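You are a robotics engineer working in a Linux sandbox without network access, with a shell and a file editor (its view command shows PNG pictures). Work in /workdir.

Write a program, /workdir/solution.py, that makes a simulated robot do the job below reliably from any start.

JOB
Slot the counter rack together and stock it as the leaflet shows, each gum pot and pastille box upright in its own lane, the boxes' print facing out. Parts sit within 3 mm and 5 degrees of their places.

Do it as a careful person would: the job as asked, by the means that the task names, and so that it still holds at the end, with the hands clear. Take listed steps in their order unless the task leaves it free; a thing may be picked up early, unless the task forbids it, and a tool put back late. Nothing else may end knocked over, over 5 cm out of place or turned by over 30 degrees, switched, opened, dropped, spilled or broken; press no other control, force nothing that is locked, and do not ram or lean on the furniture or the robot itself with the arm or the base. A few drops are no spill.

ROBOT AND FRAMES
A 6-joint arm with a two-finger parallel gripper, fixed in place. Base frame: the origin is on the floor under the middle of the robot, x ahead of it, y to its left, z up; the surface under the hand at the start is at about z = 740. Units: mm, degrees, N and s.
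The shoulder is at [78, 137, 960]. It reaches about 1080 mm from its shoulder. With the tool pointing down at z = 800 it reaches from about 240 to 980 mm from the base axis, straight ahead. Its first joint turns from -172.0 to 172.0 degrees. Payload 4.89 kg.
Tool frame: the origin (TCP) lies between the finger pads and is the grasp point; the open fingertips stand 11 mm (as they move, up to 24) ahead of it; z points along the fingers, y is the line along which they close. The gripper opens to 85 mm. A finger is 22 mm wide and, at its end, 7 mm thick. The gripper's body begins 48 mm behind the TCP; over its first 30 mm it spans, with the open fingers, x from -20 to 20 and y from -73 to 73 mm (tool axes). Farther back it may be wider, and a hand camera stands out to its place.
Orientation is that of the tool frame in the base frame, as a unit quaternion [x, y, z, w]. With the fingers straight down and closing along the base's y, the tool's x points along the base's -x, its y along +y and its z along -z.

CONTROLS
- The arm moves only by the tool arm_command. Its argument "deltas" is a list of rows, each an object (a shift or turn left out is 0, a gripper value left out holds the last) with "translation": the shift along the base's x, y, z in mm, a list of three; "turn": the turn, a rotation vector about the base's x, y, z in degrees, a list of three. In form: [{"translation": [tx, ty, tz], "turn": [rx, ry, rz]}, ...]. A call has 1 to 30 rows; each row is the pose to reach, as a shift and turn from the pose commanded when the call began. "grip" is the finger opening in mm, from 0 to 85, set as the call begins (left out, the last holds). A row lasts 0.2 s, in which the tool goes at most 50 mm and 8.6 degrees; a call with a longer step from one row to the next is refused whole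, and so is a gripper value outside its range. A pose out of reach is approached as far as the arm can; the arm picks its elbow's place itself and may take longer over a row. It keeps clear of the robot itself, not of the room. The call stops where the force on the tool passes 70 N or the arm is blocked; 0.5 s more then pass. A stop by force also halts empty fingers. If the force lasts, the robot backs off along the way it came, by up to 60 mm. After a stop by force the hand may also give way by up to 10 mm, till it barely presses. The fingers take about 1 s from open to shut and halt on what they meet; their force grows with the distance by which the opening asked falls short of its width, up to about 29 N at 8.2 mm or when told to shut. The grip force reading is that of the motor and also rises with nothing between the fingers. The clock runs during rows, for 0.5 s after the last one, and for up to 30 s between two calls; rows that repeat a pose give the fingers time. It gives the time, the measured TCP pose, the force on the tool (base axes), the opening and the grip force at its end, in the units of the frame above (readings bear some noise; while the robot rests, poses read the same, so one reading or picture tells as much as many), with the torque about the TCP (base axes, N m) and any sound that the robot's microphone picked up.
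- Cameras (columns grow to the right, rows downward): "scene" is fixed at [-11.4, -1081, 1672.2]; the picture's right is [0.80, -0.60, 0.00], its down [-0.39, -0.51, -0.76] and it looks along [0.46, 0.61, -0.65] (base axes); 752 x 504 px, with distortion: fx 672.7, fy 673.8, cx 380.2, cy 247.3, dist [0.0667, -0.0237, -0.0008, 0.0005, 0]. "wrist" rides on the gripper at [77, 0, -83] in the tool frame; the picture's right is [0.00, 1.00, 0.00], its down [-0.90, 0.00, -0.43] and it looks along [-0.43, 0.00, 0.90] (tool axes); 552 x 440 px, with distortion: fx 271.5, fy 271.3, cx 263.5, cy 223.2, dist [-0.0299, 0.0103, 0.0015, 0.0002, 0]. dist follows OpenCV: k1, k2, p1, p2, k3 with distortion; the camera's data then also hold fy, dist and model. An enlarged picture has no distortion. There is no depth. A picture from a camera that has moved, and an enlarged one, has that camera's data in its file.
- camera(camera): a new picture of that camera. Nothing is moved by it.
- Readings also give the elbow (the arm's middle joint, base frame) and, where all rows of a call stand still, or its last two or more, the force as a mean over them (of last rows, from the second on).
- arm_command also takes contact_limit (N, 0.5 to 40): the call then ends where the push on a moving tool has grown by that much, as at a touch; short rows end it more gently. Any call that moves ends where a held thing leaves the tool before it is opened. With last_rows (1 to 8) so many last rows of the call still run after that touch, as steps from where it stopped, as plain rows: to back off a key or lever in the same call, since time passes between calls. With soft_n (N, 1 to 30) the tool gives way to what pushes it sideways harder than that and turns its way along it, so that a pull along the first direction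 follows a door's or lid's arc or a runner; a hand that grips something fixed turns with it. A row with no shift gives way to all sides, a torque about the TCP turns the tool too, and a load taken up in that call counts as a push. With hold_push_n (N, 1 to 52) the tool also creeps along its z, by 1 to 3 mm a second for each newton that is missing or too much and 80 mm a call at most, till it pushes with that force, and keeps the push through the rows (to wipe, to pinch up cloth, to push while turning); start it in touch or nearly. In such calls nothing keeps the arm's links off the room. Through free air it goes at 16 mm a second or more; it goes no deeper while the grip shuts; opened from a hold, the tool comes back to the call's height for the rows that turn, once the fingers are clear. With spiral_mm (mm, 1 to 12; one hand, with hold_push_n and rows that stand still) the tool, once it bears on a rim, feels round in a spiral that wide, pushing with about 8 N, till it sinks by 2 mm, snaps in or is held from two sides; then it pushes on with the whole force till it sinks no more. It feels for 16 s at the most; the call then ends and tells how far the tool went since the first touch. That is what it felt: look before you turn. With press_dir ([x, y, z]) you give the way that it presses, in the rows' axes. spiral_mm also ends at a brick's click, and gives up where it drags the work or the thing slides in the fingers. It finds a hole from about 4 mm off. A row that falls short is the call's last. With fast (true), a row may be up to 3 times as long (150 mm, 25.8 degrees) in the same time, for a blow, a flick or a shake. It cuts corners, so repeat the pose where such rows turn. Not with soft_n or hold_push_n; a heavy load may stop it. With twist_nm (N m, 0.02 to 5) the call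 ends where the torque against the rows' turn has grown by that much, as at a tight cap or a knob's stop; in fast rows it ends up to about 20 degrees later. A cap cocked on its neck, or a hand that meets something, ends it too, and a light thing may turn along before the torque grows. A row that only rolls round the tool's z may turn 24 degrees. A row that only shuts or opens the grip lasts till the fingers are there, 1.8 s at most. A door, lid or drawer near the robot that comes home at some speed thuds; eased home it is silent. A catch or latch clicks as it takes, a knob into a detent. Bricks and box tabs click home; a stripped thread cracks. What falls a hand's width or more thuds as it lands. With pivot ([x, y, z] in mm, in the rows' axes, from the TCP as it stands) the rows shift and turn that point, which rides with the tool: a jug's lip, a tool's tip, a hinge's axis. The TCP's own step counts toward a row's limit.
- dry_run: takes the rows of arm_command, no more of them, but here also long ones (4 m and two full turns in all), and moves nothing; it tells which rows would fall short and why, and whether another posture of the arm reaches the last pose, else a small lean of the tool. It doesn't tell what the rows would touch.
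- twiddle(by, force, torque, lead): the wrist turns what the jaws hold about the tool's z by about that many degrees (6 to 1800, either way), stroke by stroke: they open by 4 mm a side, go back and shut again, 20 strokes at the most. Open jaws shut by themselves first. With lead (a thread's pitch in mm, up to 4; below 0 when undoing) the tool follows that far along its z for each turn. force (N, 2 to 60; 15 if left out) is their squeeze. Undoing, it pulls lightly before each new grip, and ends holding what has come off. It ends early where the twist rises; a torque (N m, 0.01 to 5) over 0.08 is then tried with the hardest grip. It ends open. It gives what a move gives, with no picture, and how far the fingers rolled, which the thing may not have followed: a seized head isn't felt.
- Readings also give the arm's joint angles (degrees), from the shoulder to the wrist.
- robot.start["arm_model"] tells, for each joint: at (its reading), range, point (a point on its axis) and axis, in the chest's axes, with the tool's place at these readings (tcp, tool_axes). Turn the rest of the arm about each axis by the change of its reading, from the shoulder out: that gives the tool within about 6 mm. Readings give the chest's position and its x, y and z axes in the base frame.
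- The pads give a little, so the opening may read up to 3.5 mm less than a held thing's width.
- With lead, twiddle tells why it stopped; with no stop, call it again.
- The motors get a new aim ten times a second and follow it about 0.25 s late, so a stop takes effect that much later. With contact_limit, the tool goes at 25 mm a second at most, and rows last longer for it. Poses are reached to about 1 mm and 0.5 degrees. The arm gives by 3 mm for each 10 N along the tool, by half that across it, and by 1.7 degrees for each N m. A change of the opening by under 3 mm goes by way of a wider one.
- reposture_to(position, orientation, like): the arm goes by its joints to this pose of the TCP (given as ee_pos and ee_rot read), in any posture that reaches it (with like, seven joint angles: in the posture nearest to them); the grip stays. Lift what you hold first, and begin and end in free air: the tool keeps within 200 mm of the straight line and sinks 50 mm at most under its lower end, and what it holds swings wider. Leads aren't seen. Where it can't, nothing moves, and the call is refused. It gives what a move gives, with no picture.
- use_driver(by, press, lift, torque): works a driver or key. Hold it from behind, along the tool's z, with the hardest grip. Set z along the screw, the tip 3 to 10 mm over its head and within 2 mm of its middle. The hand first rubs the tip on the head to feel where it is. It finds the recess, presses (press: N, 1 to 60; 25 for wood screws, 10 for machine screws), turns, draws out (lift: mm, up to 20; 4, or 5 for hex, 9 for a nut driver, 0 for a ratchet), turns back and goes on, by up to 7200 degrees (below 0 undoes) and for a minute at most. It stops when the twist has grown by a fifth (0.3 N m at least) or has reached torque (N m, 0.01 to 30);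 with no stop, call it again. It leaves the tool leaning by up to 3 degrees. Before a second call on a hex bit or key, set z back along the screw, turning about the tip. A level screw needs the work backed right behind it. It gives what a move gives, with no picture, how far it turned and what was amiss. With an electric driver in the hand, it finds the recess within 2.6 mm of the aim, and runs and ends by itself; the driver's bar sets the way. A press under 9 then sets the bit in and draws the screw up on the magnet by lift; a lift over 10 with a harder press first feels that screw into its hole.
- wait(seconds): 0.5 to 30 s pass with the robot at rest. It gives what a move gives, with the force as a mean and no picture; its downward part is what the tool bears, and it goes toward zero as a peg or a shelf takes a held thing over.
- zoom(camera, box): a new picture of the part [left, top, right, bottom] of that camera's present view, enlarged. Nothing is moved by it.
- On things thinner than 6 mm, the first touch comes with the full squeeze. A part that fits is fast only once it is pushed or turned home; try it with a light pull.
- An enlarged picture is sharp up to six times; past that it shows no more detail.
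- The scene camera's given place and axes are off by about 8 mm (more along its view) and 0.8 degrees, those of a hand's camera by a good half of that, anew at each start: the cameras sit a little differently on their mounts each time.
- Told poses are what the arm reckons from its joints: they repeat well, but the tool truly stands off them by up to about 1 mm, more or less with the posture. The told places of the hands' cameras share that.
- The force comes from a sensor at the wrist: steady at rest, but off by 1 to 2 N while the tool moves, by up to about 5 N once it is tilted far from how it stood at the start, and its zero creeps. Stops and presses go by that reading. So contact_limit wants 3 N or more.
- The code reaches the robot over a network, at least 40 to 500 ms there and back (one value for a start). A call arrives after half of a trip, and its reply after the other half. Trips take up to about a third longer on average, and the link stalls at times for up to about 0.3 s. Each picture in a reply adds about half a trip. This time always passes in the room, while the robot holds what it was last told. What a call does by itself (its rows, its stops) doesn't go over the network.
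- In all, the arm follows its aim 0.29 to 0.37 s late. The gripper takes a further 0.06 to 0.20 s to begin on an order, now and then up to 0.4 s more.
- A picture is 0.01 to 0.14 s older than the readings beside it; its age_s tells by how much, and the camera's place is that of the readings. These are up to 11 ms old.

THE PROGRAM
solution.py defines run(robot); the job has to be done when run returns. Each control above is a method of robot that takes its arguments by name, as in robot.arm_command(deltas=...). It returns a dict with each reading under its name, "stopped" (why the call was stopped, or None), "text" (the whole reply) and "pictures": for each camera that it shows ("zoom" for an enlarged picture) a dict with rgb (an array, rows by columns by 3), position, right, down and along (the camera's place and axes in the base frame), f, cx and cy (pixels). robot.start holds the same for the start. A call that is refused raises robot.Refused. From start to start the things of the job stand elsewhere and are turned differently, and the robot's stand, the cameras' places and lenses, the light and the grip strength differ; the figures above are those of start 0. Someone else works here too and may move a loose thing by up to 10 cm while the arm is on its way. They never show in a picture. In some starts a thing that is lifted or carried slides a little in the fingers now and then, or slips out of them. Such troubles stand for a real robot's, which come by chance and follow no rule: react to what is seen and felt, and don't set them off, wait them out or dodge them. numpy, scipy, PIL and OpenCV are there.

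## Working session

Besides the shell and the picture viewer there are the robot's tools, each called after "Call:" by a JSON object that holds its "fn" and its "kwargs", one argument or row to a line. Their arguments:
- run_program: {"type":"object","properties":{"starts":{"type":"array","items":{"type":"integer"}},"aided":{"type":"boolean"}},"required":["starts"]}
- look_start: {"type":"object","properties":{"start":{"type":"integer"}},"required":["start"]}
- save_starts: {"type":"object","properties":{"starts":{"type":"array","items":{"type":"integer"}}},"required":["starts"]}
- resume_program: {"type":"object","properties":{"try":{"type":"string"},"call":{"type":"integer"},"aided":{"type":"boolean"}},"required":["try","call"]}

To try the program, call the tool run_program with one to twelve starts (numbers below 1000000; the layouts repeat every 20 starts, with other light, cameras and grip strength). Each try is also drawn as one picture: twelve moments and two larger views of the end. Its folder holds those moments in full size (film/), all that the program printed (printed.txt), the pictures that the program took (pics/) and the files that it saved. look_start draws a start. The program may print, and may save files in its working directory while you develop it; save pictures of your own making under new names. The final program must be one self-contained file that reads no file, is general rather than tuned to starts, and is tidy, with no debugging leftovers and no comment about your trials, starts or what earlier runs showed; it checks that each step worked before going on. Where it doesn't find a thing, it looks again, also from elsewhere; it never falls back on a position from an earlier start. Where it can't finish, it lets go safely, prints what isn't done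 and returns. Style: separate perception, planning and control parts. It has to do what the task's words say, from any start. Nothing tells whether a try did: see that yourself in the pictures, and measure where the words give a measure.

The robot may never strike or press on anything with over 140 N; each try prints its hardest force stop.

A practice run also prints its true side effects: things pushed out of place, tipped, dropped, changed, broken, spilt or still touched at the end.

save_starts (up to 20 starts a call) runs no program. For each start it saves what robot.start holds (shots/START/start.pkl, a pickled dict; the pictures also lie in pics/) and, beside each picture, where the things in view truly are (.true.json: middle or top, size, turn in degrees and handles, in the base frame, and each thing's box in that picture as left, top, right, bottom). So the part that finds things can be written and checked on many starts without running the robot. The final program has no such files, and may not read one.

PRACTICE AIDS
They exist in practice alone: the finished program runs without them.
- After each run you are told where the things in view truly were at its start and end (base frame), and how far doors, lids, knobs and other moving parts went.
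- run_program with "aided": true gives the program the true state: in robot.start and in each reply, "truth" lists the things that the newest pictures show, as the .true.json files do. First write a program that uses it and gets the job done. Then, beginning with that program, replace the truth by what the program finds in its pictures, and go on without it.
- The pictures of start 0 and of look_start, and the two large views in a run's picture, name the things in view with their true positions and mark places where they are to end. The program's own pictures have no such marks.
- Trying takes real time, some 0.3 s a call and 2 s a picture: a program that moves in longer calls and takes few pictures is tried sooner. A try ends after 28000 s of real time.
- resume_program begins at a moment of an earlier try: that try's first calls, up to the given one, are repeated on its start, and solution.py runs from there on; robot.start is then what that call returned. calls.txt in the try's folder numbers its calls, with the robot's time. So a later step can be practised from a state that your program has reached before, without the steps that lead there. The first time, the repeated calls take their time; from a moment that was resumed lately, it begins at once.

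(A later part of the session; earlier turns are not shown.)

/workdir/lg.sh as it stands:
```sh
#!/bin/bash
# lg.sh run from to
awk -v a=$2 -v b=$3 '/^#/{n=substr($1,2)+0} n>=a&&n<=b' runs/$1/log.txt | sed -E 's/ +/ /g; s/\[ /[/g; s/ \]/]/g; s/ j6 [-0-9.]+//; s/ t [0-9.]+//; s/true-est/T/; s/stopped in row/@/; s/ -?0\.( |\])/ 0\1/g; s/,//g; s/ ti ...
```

Call:
{"fn": "run_program", "kwargs": {
  "starts": [103,111,112,114,117,119],
  "aided": true
}}

```text
start 103: the program ran to its end; ended at 1093 s after 437 calls; force stops 0; side effects: none; picture: runs/039_start103/film.png
truly, at the start (base frame, mm): rack base middle [551.0, -124.0, 761.0], turned -84.0 degrees; side panel middle [565.0, 186.0, 795.0], turned 16.0 degrees; lane divider middle [586.0, 113.0, 778.0], turned 16.0 degrees; lane divider middle [575.0, 150.0, 778.0], turned 16.0 degrees; side panel middle [596.0, 77.0, 795.0], turned 16.0 degrees; price rail middle [490.0, -335.0, 762.0], turned 32.0 degrees; price rail middle [510.0, -367.0, 762.0], turned 32.0 degrees; header board middle [530.0, -400.0, 813.0], turned 32.0 degrees; gum pot middle [579.0, -567.0, 775.0], turned 59.0 degrees; gum pot middle [804.0, -174.0, 775.0], turned -48.0 degrees; gum pot middle [728.0, -501.0, 775.0], turned -130.0 degrees; pastille box middle [389.0, 191.0, 780.0], turned 82.0 degrees; pastille box middle [704.0, 26.0, 780.0], turned 49.0 degrees; pastille box middle [724.0, 307.0, 780.0], turned 155.0 degrees; grooved stand middle [581.0, 132.0, 749.0], turned -74.0 degrees
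truly, at the end (base frame, mm): rack base middle [551.0, -124.0, 761.0], turned -85.0 degrees; side panel middle [565.0, 186.0, 795.0], turned 16.0 degrees; lane divider middle [549.0, -91.0, 779.0], turned 6.0 degrees; lane divider middle [555.0, -156.0, 779.0], turned 6.0 degrees; side panel middle [543.0, -27.0, 795.0], turned 5.0 degrees; price rail middle [553.0, -124.0, 797.0], turned -85.0 degrees; price rail middle [510.0, -367.0, 762.0], turned 32.0 degrees; header board middle [530.0, -400.0, 813.0], turned 32.0 degrees; gum pot middle [579.0, -567.0, 775.0], turned 59.0 degrees; gum pot middle [804.0, -174.0, 775.0], turned -48.0 degrees; gum pot middle [728.0, -501.0, 775.0], turned -130.0 degrees; pastille box middle [389.0, 191.0, 780.0], turned 82.0 degrees; pastille box middle [704.0, 26.0, 780.0], turned 49.0 degrees; pastille box middle [724.0, 307.0, 780.0], turned 155.0 degrees; grooved stand middle [581.0, 131.0, 749.0], turned -74.0 degrees; grooved stand middle [510.0, -367.0, 749.0], turned -58.0 degrees
#437 Not done: teal side panel, yellow rail, teal header, purple box, red box, orange box, blue pot, green pot, pink pot

start 111: the program ran to its end; ended at 962 s after 398 calls; force stops 0; side effects: none; picture: runs/039_start111/film.png
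truly, at the start (base frame, mm): rack base middle [688.0, -217.0, 761.0], turned -177.0 degrees; side panel middle [584.0, 35.0, 795.0], turned 24.0 degrees; lane divider middle [615.0, -35.0, 778.0], turned 24.0 degrees; lane divider middle [599.0, 0.0, 778.0], turned 24.0 degrees; side panel middle [631.0, -69.0, 795.0], turned 24.0 degrees; price rail middle [783.0, -410.0, 762.0], turned 31.0 degrees; price rail middle [802.0, -443.0, 762.0], turned 31.0 degrees; header board middle [822.0, -475.0, 813.0], turned 31.0 degrees; gum pot middle [662.0, -697.0, 775.0], turned 49.0 degrees; gum pot middle [786.0, -613.0, 775.0], turned -15.0 degrees; gum pot middle [602.0, -613.0, 775.0], turned -151.0 degrees; pastille box middle [903.0, 22.0, 780.0], turned 96.0 degrees; pastille box middle [748.0, 199.0, 780.0], turned -114.0 degrees; pastille box middle [909.0, -235.0, 780.0], turned -148.0 degrees; grooved stand middle [607.0, -17.0, 749.0], turned -66.0 degrees
truly, at the end (base frame, mm): rack base middle [688.0, -217.0, 761.0], turned -177.0 degrees; side panel middle [584.0, 34.0, 795.0], turned 24.0 degrees; lane divider middle [720.0, -217.0, 779.0], turned -88.0 degrees; lane divider middle [655.0, -219.0, 778.0], turned -87.0 degrees; side panel middle [785.0, -214.0, 795.0], turned -88.0 degrees; price rail middle [688.0, -219.0, 797.0], turned 2.0 degrees; price rail middle [802.0, -443.0, 762.0], turned 31.0 degrees; header board middle [822.0, -475.0, 813.0], turned 31.0 degrees; gum pot middle [662.0, -697.0, 775.0], turned 49.0 degrees; gum pot middle [786.0, -613.0, 775.0], turned -15.0 degrees; gum pot middle [602.0, -613.0, 775.0], turned -151.0 degrees; pastille box middle [903.0, 22.0, 780.0], turned 96.0 degrees; pastille box middle [748.0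, 199.0, 780.0], turned -114.0 degrees; pastille box middle [909.0, -235.0, 780.0], turned -148.0 degrees; grooved stand middle [607.0, -18.0, 749.0], turned -66.0 degrees; leaflet middle [1057.0, -292.0, 873.0], turned -89.0 degrees
#398 Not done: teal side panel, yellow rail, teal header, purple box, red box, orange box, blue pot, green pot, pink pot

start 112: the program ran to its end; ended at 582 s after 266 calls; force stops 0; side effects: none; picture: runs/039_start112/film.png
truly, at the start (base frame, mm): rack base middle [548.0, -240.0, 761.0], turned -95.0 degrees; side panel middle [534.0, 83.0, 795.0], turned -14.0 degrees; lane divider middle [515.0, 9.0, 778.0], turned -14.0 degrees; lane divider middle [524.0, 46.0, 778.0], turned -14.0 degrees; side panel middle [506.0, -28.0, 795.0], turned -14.0 degrees; price rail middle [719.0, -405.0, 762.0], turned 0.0 degrees; price rail middle [719.0, -443.0, 762.0], turned 0.0 degrees; header board middle [719.0, -481.0, 813.0], turned 0.0 degrees; gum pot middle [638.0, -544.0, 775.0], turned 113.0 degrees; gum pot middle [601.0, -634.0, 775.0], turned 140.0 degrees; gum pot middle [465.0, -495.0, 775.0], turned 160.0 degrees; pastille box middle [708.0, -280.0, 780.0], turned -168.0 degrees; pastille box middle [646.0, 112.0, 780.0], turned 126.0 degrees; pastille box middle [683.0, -37.0, 780.0], turned 54.0 degrees; grooved stand middle [520.0, 28.0, 749.0], turned -104.0 degrees
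truly, at the end (base frame, mm): rack base middle [549.0, -240.0, 761.0], turned -95.0 degrees; side panel middle [533.0, 82.0, 795.0], turned -14.0 degrees; lane divider middle [552.0, -208.0, 778.0], turned -5.0 degrees; lane divider middle [547.0, -273.0, 778.0], turned -5.0 degrees; side panel middle [558.0, -143.0, 795.0], turned -5.0 degrees; price rail middle [551.0, -241.0, 797.0], turned -95.0 degrees; price rail middle [719.0, -443.0, 762.0], turned 0.0 degrees; header board middle [719.0, -481.0, 813.0], turned 0.0 degrees; gum pot middle [638.0, -544.0, 775.0], turned 113.0 degrees; gum pot middle [601.0, -634.0, 775.0], turned 140.0 degrees; gum pot middle [465.0, -495.0, 775.0], turned 160.0 degrees; pastille box middle [708.0, -280.0, 780.0], turned -168.0 degrees; pastille box middle [646.0, 112.0, 780.0], turned 126.0 degrees; pastille box middle [683.0, -37.0, 780.0], turned 54.0 degrees; grooved stand middle [519.0, 26.0, 749.0], turned -104.0 degrees; grooved stand middle [719.0, -443.0, 749.0], turned -90.0 degrees
#266 Not done: teal side panel, yellow rail, teal header, purple box, red box, orange box, blue pot, green pot, pink pot

start 114: the program ran to its end; ended at 1619 s after 619 calls; force stops 0; side effects: none; picture: runs/039_start114/film.png
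truly, at the start (base frame, mm): rack base middle [555.0, -260.0, 761.0], turned -12.0 degrees; side panel middle [417.0, 5.0, 795.0], turned 23.0 degrees; lane divider middle [446.0, -65.0, 778.0], turned 23.0 degrees; lane divider middle [432.0, -30.0, 778.0], turned 23.0 degrees; side panel middle [461.0, -100.0, 795.0], turned 23.0 degrees; price rail middle [628.0, -407.0, 762.0], turned 4.0 degrees; price rail middle [631.0, -445.0, 762.0], turned 4.0 degrees; header board middle [633.0, -483.0, 813.0], turned 4.0 degrees; gum pot middle [441.0, -569.0, 775.0], turned 40.0 degrees; gum pot middle [453.0, -440.0, 775.0], turned -69.0 degrees; gum pot middle [538.0, -558.0, 775.0], turned 132.0 degrees; pastille box middle [573.0, 179.0, 780.0], turned 97.0 degrees; pastille box middle [673.0, -50.0, 780.0], turned -12.0 degrees; pastille box middle [572.0, -109.0, 780.0], turned -27.0 degrees; grooved stand middle [439.0, -47.0, 749.0], turned -67.0 degrees
truly, at the end (base frame, mm): rack base middle [547.0, -256.0, 761.0], turned -15.0 degrees; side panel middle [417.0, 6.0, 795.0], turned 23.0 degrees; lane divider middle [489.0, -126.0, 771.0], turned 24.0 degrees; lane divider middle [579.0, -265.0, 778.0], turned 75.0 degrees; side panel middle [454.0, -231.0, 795.0], turned 75.0 degrees; price rail middle [548.0, -255.0, 797.0], turned 165.0 degrees; price rail middle [630.0, -448.0, 762.0], turned 3.0 degrees; header board middle [632.0, -486.0, 813.0], turned 3.0 degrees; gum pot middle [441.0, -569.0, 775.0], turned 40.0 degrees; gum pot middle [453.0, -440.0, 775.0], turned -69.0 degrees; gum pot middle [538.0, -558.0, 775.0], turned 132.0 degrees; pastille box middle [573.0, 179.0, 780.0], turned 97.0 degrees; pastille box middle [673.0, -50.0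, 780.0], turned -12.0 degrees; pastille box middle [572.0, -109.0, 780.0], turned -27.0 degrees; grooved stand middle [630.0, -449.0, 749.0], turned -87.0 degrees; grooved stand middle [439.0, -47.0, 749.0], turned -67.0 degrees
#93 GAVE UP the white divider was not found
#619 Not done: white divider, teal side panel, yellow rail, teal header, purple box, red box, orange box, blue pot, green pot, pink pot

start 117: the program ran to its end; ended at 1175 s after 460 calls; force stops 0; side effects: none; picture: runs/039_start117/film.png
truly, at the start (base frame, mm): rack base middle [454.0, -252.0, 761.0], turned 161.0 degrees; side panel middle [536.0, 46.0, 795.0], turned 20.0 degrees; lane divider middle [562.0, -26.0, 778.0], turned 20.0 degrees; lane divider middle [549.0, 10.0, 778.0], turned 20.0 degrees; side panel middle [574.0, -62.0, 795.0], turned 20.0 degrees; price rail middle [621.0, -416.0, 762.0], turned 4.0 degrees; price rail middle [623.0, -454.0, 762.0], turned 4.0 degrees; header board middle [626.0, -492.0, 813.0], turned 4.0 degrees; gum pot middle [770.0, -615.0, 775.0], turned 67.0 degrees; gum pot middle [541.0, -609.0, 775.0], turned -114.0 degrees; gum pot middle [375.0, -486.0, 775.0], turned -146.0 degrees; pastille box middle [794.0, 148.0, 780.0], turned 12.0 degrees; pastille box middle [725.0, -164.0, 780.0], turned -76.0 degrees; pastille box middle [742.0, 0.0, 780.0], turned -87.0 degrees
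truly, at the end (base frame, mm): rack base middle [454.0, -252.0, 761.0], turned 161.0 degrees; side panel middle [537.0, 49.0, 795.0], turned 20.0 degrees; lane divider middle [484.0, -263.0, 779.0], turned -109.0 degrees; lane divider middle [422.0, -242.0, 778.0], turned -109.0 degrees; side panel middle [545.0, -284.0, 795.0], turned -109.0 degrees; price rail middle [453.0, -253.0, 797.0], turned 161.0 degrees; price rail middle [623.0, -453.0, 762.0], turned 3.0 degrees; header board middle [626.0, -491.0, 813.0], turned 3.0 degrees; gum pot middle [770.0, -615.0, 775.0], turned 67.0 degrees; gum pot middle [541.0, -609.0, 775.0], turned -114.0 degrees; gum pot middle [375.0, -486.0, 775.0], turned -146.0 degrees; pastille box middle [725.0, -164.0, 780.0], turned -76.0 degrees; pastille box middle [742.0, 0.0, 780.0], turned -87.0 degrees; grooved stand middle [556.0, -4.0, 749.0], turned -71.0 degrees; grooved stand middle [623.0, -453.0, 749.0], turned -87.0 degrees; leaflet middle [947.0, -161.0, 873.0], turned -86.0 degrees
#460 Not done: teal side panel, yellow rail, teal header, purple box, red box, orange box, blue pot, green pot, pink pot

start 119: the program ran to its end; ended at 783 s after 325 calls; force stops 0; side effects: none; picture: runs/039_start119/film.png
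truly, at the start (base frame, mm): rack base middle [524.0, -188.0, 761.0], turned 169.0 degrees; side panel middle [470.0, 63.0, 795.0], turned -5.0 degrees; lane divider middle [464.0, -13.0, 778.0], turned -5.0 degrees; lane divider middle [467.0, 25.0, 778.0], turned -5.0 degrees; side panel middle [461.0, -50.0, 795.0], turned -5.0 degrees; price rail middle [534.0, -385.0, 762.0], turned 3.0 degrees; price rail middle [536.0, -423.0, 762.0], turned 3.0 degrees; header board middle [538.0, -461.0, 813.0], turned 3.0 degrees; gum pot middle [758.0, -282.0, 775.0], turned 135.0 degrees; gum pot middle [379.0, -610.0, 775.0], turned 61.0 degrees; gum pot middle [603.0, -579.0, 775.0], turned 135.0 degrees; pastille box middle [652.0, -58.0, 780.0], turned -179.0 degrees; pastille box middle [693.0, 221.0, 780.0], turned 163.0 degrees; pastille box middle [577.0, 28.0, 780.0], turned 15.0 degrees; grooved stand middle [536.0, -423.0, 749.0], turned -87.0 degrees; grooved stand middle [466.0, 6.0, 749.0], turned -95.0 degrees
truly, at the end (base frame, mm): rack base middle [524.0, -189.0, 761.0], turned 169.0 degrees; side panel middle [470.0, 63.0, 795.0], turned -5.0 degrees; lane divider middle [555.0, -196.0, 778.0], turned -101.0 degrees; lane divider middle [492.0, -183.0, 778.0], turned -101.0 degrees; side panel middle [619.0, -208.0, 795.0], turned -102.0 degrees; price rail middle [523.0, -190.0, 797.0], turned -12.0 degrees; price rail middle [536.0, -423.0, 762.0], turned 3.0 degrees; header board middle [538.0, -461.0, 813.0], turned 3.0 degrees; gum pot middle [758.0, -282.0, 775.0], turned 135.0 degrees; gum pot middle [379.0, -610.0, 775.0], turned 61.0 degrees; gum pot middle [603.0, -579.0, 775.0], turned 135.0 degrees; pastille box middle [652.0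, -58.0, 780.0], turned -179.0 degrees; pastille box middle [693.0, 221.0, 780.0], turned 163.0 degrees; pastille box middle [577.0, 28.0, 780.0], turned 15.0 degrees; grooved stand middle [466.0, 6.0, 749.0], turned -95.0 degrees; leaflet middle [935.0, -125.0, 873.0], turned -100.0 degrees
#325 Not done: teal side panel, yellow rail, teal header, purple box, red box, orange box, blue pot, green pot, pink pot
```

```bash
cd /workdir && cp -r src src_bak_039 2>/dev/null; ls; wc -l src/*.py; cat build.sh
```

```text
aid.py
b2.sh
brief.sh
build.sh
cal5.npy
col.py
dc.py
devlib.py
drops.py
dv.py
ed.py
endchk.py
enddet.py
enddet2.py
ev.sh
exp_head.py
geo1.py
geo2.py
geo3.py
last.sh
lg.sh
mont.py
mv.sh
pick1.py
pick2.py
pick3.py
pics
runs
shots
show.py
slides.py
solution.py
src
src_bak_030
src_bak_035
src_bak_036
src_bak_039
start0
sum.py
t1.py
t10.pkl
t10.py
t11.pkl
t11.py
t11a.pkl
t12.py
t13.py
t14.py
t15.py
t16.py
t17.py
t18.pkl
t18.py
t18_old.pkl
t19.pkl
t19.py
t2.py
t20.py
t21.py
t22.py
t23.py
t24.py
t25.py
t26.py
t27.py
t28.py
t3.py
t30.pkl
t30.py
t31.py
t32.py
t33.py
t34.py
t35.py
t36.py
t4.py
t5.py
t6.py
t7.py
t8.py
t9.pkl
t9.py
   167 src/a_head.py
   184 src/b_product.py
   403 src/c_see.py
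   176 src/c_tumble.py
    82 src/d_kin.py
   421 src/d_plan.py
   125 src/e_arm.py
   258 src/f_bench.py
   320 src/g_job.py
    85 src/z_dev.py
  2221 total
#!/bin/bash
cd /workdir; if [ "$1" = final ]; then cat src/[a-y]_*.py > solution.py; else cat src/[a-z]_*.py $1 > solution.py; fi; python3 -c "import solution"
```

```bash
cd /workdir && ls runs | tail -12; cat mv.sh; ./mv.sh 039 2>/dev/null | grep -A70 "start114" | head -110
```

```text
038_start103
038_start109
038_start111
038_start112
038_start114
038_start117
039_start103
039_start111
039_start112
039_start114
039_start117
039_start119
#!/bin/bash
# moves and troubles of runs, compact
for d in runs/$1*; do echo -n "${d##*start}: "; awk '/^#/{n=$1} /= MOVE/{printf "%s %s %s%s %s | ", n, substr($4,1,3), $(NF-13>5?NF-13:5), "", ""} 0' /dev/null; python3 - $d <<'P'
import sys,re
n=0;out=[]
for l in open(sys.argv[1]+'/log.txt'):
    if l[0]=='#': n=l.split()[0]
    m=re.search(r'MOVE \w+ (\w+).* tilt (\S+) (\w+).* lean (\S+) (w\d+)',l)
    if m: out.append(m[1][0]+('.' if m[3]=='base' else '%s:%s%s/%s%s'%(n,m[2],m[3][0].upper(),m[4],m[5])))
    elif 'test drop' in l and 'NOTE' in l: out.append('DROP')
    elif '>> push' in l: out.append('push'+n)
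    elif 'tumbled_fit' in l: out.append(re.search(r"e\d.\d\d",l)[0][2:])
    elif ('TROUBLE' in l or 'GAVE' in l or 'Error' in l) and 'test drop' not in l: out.append('[%s %s]'%(n,' '.join(l.split()[2:])[:60]))
print(' '.join(out))
P
done
```

```bash
cd /workdir; ./mv.sh 039_start114; ./lg.sh 039_start114 55 95 170
```

```text
114: d. DROP .23 .19 .23 .39 .57 .19 [#93 UP the white divider was not found] d. DROP .86 d. [#123 put the white divider slipped out of the fingers] .81 s#133:0>0N/0>0w5 d#150:90>90P/38>52w61 .90 d#180:90>0P/45>45w5 .90 d. [#224 sink the white divider slipped out of the fingers] .89 d#234:5>0P/5>0w5 [#247 take the white divider could not be taken up] .91 d#257:5>0P/5>0w5 [#270 take the white divider could not be taken up] .94 d#280:5>0P/5>10w5 d. s. DROP .83 s. r. DROP .97 push#389 .75 push#405 .83 push#421 .81 push#437 [#441 expect_no_change things were moved] push#441 .76 push#457 .78 push#473 .86 push#489 .81 r#505:90>90P/38>52w28 .88 r#536:90>0P/38>52w5 .87 [#550 expect_no_change things were moved] r#550:90>0P/38>52w5 .88 [#564 expect_no_change things were moved] r#564:90>0P/52>38w5 .95 r.
#55 arm 17 {'grip': 85.0} [442.1 -66.5 1080.1] F [0.0 -0.7 -0.2] w 84.8 0.1 
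#56 zoom wrist [0 0 552 440]
#57 zoom scene [0 0 752 504]
#58 arm 14 {'grip': 85.0} [648.7 -440.9 1079.8] F [-0.4 -0.8 -0.4] w 84.8 0.1 
#59 zoom wrist [0 0 552 440]
#60 zoom scene [0 0 752 504]
>> find white divider
#61 arm 10 {'grip': 85.0} [495.4 -134.7 1080.0] F [-0.3 -0.8 -0.5] w 84.8 0.1 
#62 zoom wrist [0 0 552 440]
#63 zoom scene [0 0 752 504]
#64 arm 12 {'grip': 85.0} [497.8 -70.7 975.2] F [-0.5 -0.6 0.2] w 84.8 0.1 
#65 zoom wrist [176 118 357 289]
#66 arm 13 {'grip': 85.0} [444.0 -94.0 975.1] F [-0.6 -1.0 -0.4] w 84.8 0.1 
#67 zoom wrist [183 123 355 284]
#68 arm 13 {'grip': 85.0} [456.9 -150.1 974.9] F [-0.6 -0.3 0.2] w 84.8 0.0 
#69 zoom wrist [189 131 346 278]
#70 zoom scene [292 183 422 313]
 = tumbled_fit (array([393.75 -159.61 765.73]) 29 'e0.39 c0.82')
 TUMBLE T [-95.3 6. 2.7] yaw -7.0 tilt 0/29.4
#71 arm 22 {'grip': 85.0} [454.3 -20.6 975.2] F [-0.7 -1.0 -0.4] w 84.8 0.1 
#72 zoom wrist [169 115 361 295]
#73 arm 12 {'grip': 85.0} [403.7 -47.9 974.8] F [-0.6 -0.8 0.2] w 84.8 0.0 
#74 zoom wrist [175 121 358 293]
#75 arm 13 {'grip': 85.0} [421.9 -103.4 975.2] F [-0.8 -0.5 -0.3] w 84.8 0.1 
#76 zoom wrist [183 129 354 288]
#77 zoom scene [270 169 400 299]
 = tumbled_fit (array([353.4  -112.03 831.82]) 112 'e0.57 c0.99')
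 TUMBLE T [101.9 72.1 -15.4] yaw 36.8 tilt 0/111.9
#78 arm 7 {'grip': 85.0} [558.0 -240.4 1079.4] F [-0.5 -0.4 -0.2] w 84.8 0.1 
#79 zoom wrist [0 0 552 440]
#80 zoom scene [0 0 752 504]
#81 arm 28 {'grip': 85.0} [545.8 -213.5 975.6] F [-0.5 -0.8 -0.1] w 84.8 0.1 
#82 zoom wrist [184 129 355 289]
#83 arm 13 {'grip': 85.0} [489.0 -223.4 974.9] F [-0.5 -0.7 -0.2] w 84.8 0.2 
#84 zoom wrist [188 138 346 282]
#85 arm 13 {'grip': 85.0} [487.9 -281.0 974.7] F [-0.6 -1.4 -0.3] w 84.8 0.1 
#86 zoom wrist [179 135 337 283]
#87 zoom scene [330 220 460 350]
 = tumbled_fit (array([463.31 -341.54 821.95]) 66 'e0.19 c0.62')
 TUMBLE T [-130.9 -112.8 110.8] yaw -36.5 tilt 0/65.8
#88 arm 17 {'grip': 85.0} [442.4 -66.0 1080.0] F [-0.2 -1.3 -0.3] w 84.8 0.1 
#89 zoom wrist [0 0 552 440]
#90 zoom scene [0 0 752 504]
#91 arm 14 {'grip': 85.0} [649.2 -441.0 1079.9] F [-0.3 -0.1 0.0] w 84.8 0.1 
#92 zoom wrist [0 0 552 440]
#93 zoom scene [0 0 752 504]
PRINT GAVE UP the white divider was not found
 = MOVE white divider tilt 0>0 base lean 0>0 w5 [432. -29. 778.] [586. -267. 747.]
>> take white divider
#94 arm 13 {'grip': 9.5} [438.2 -26.3 974.7] F [-0.4 -1.0 0.2] w 9.9 0.0 
>> expect_no_change
#95 zoom wrist [0 0 552 440]
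 fit32 refit brown base [-0.63 -0.55 -0.02 -0.02 0.08 0.02] e1.00 c0.99 T [0.8 0.3 0.3] yaw 0.5
 fit33 refit wood panel stand [-0.77 -0.57 -0.08 0.02 -0.01 0.05] e0.87 c0.81 T [1.1 0 0.3] yaw 0.4
 fit34 follow purple box [-0.54 -0.95 0 0. 0 0.14] e0.94 c0.65 T [-0.5 -1. 0.8] yaw -0.2
 = refresh False
```

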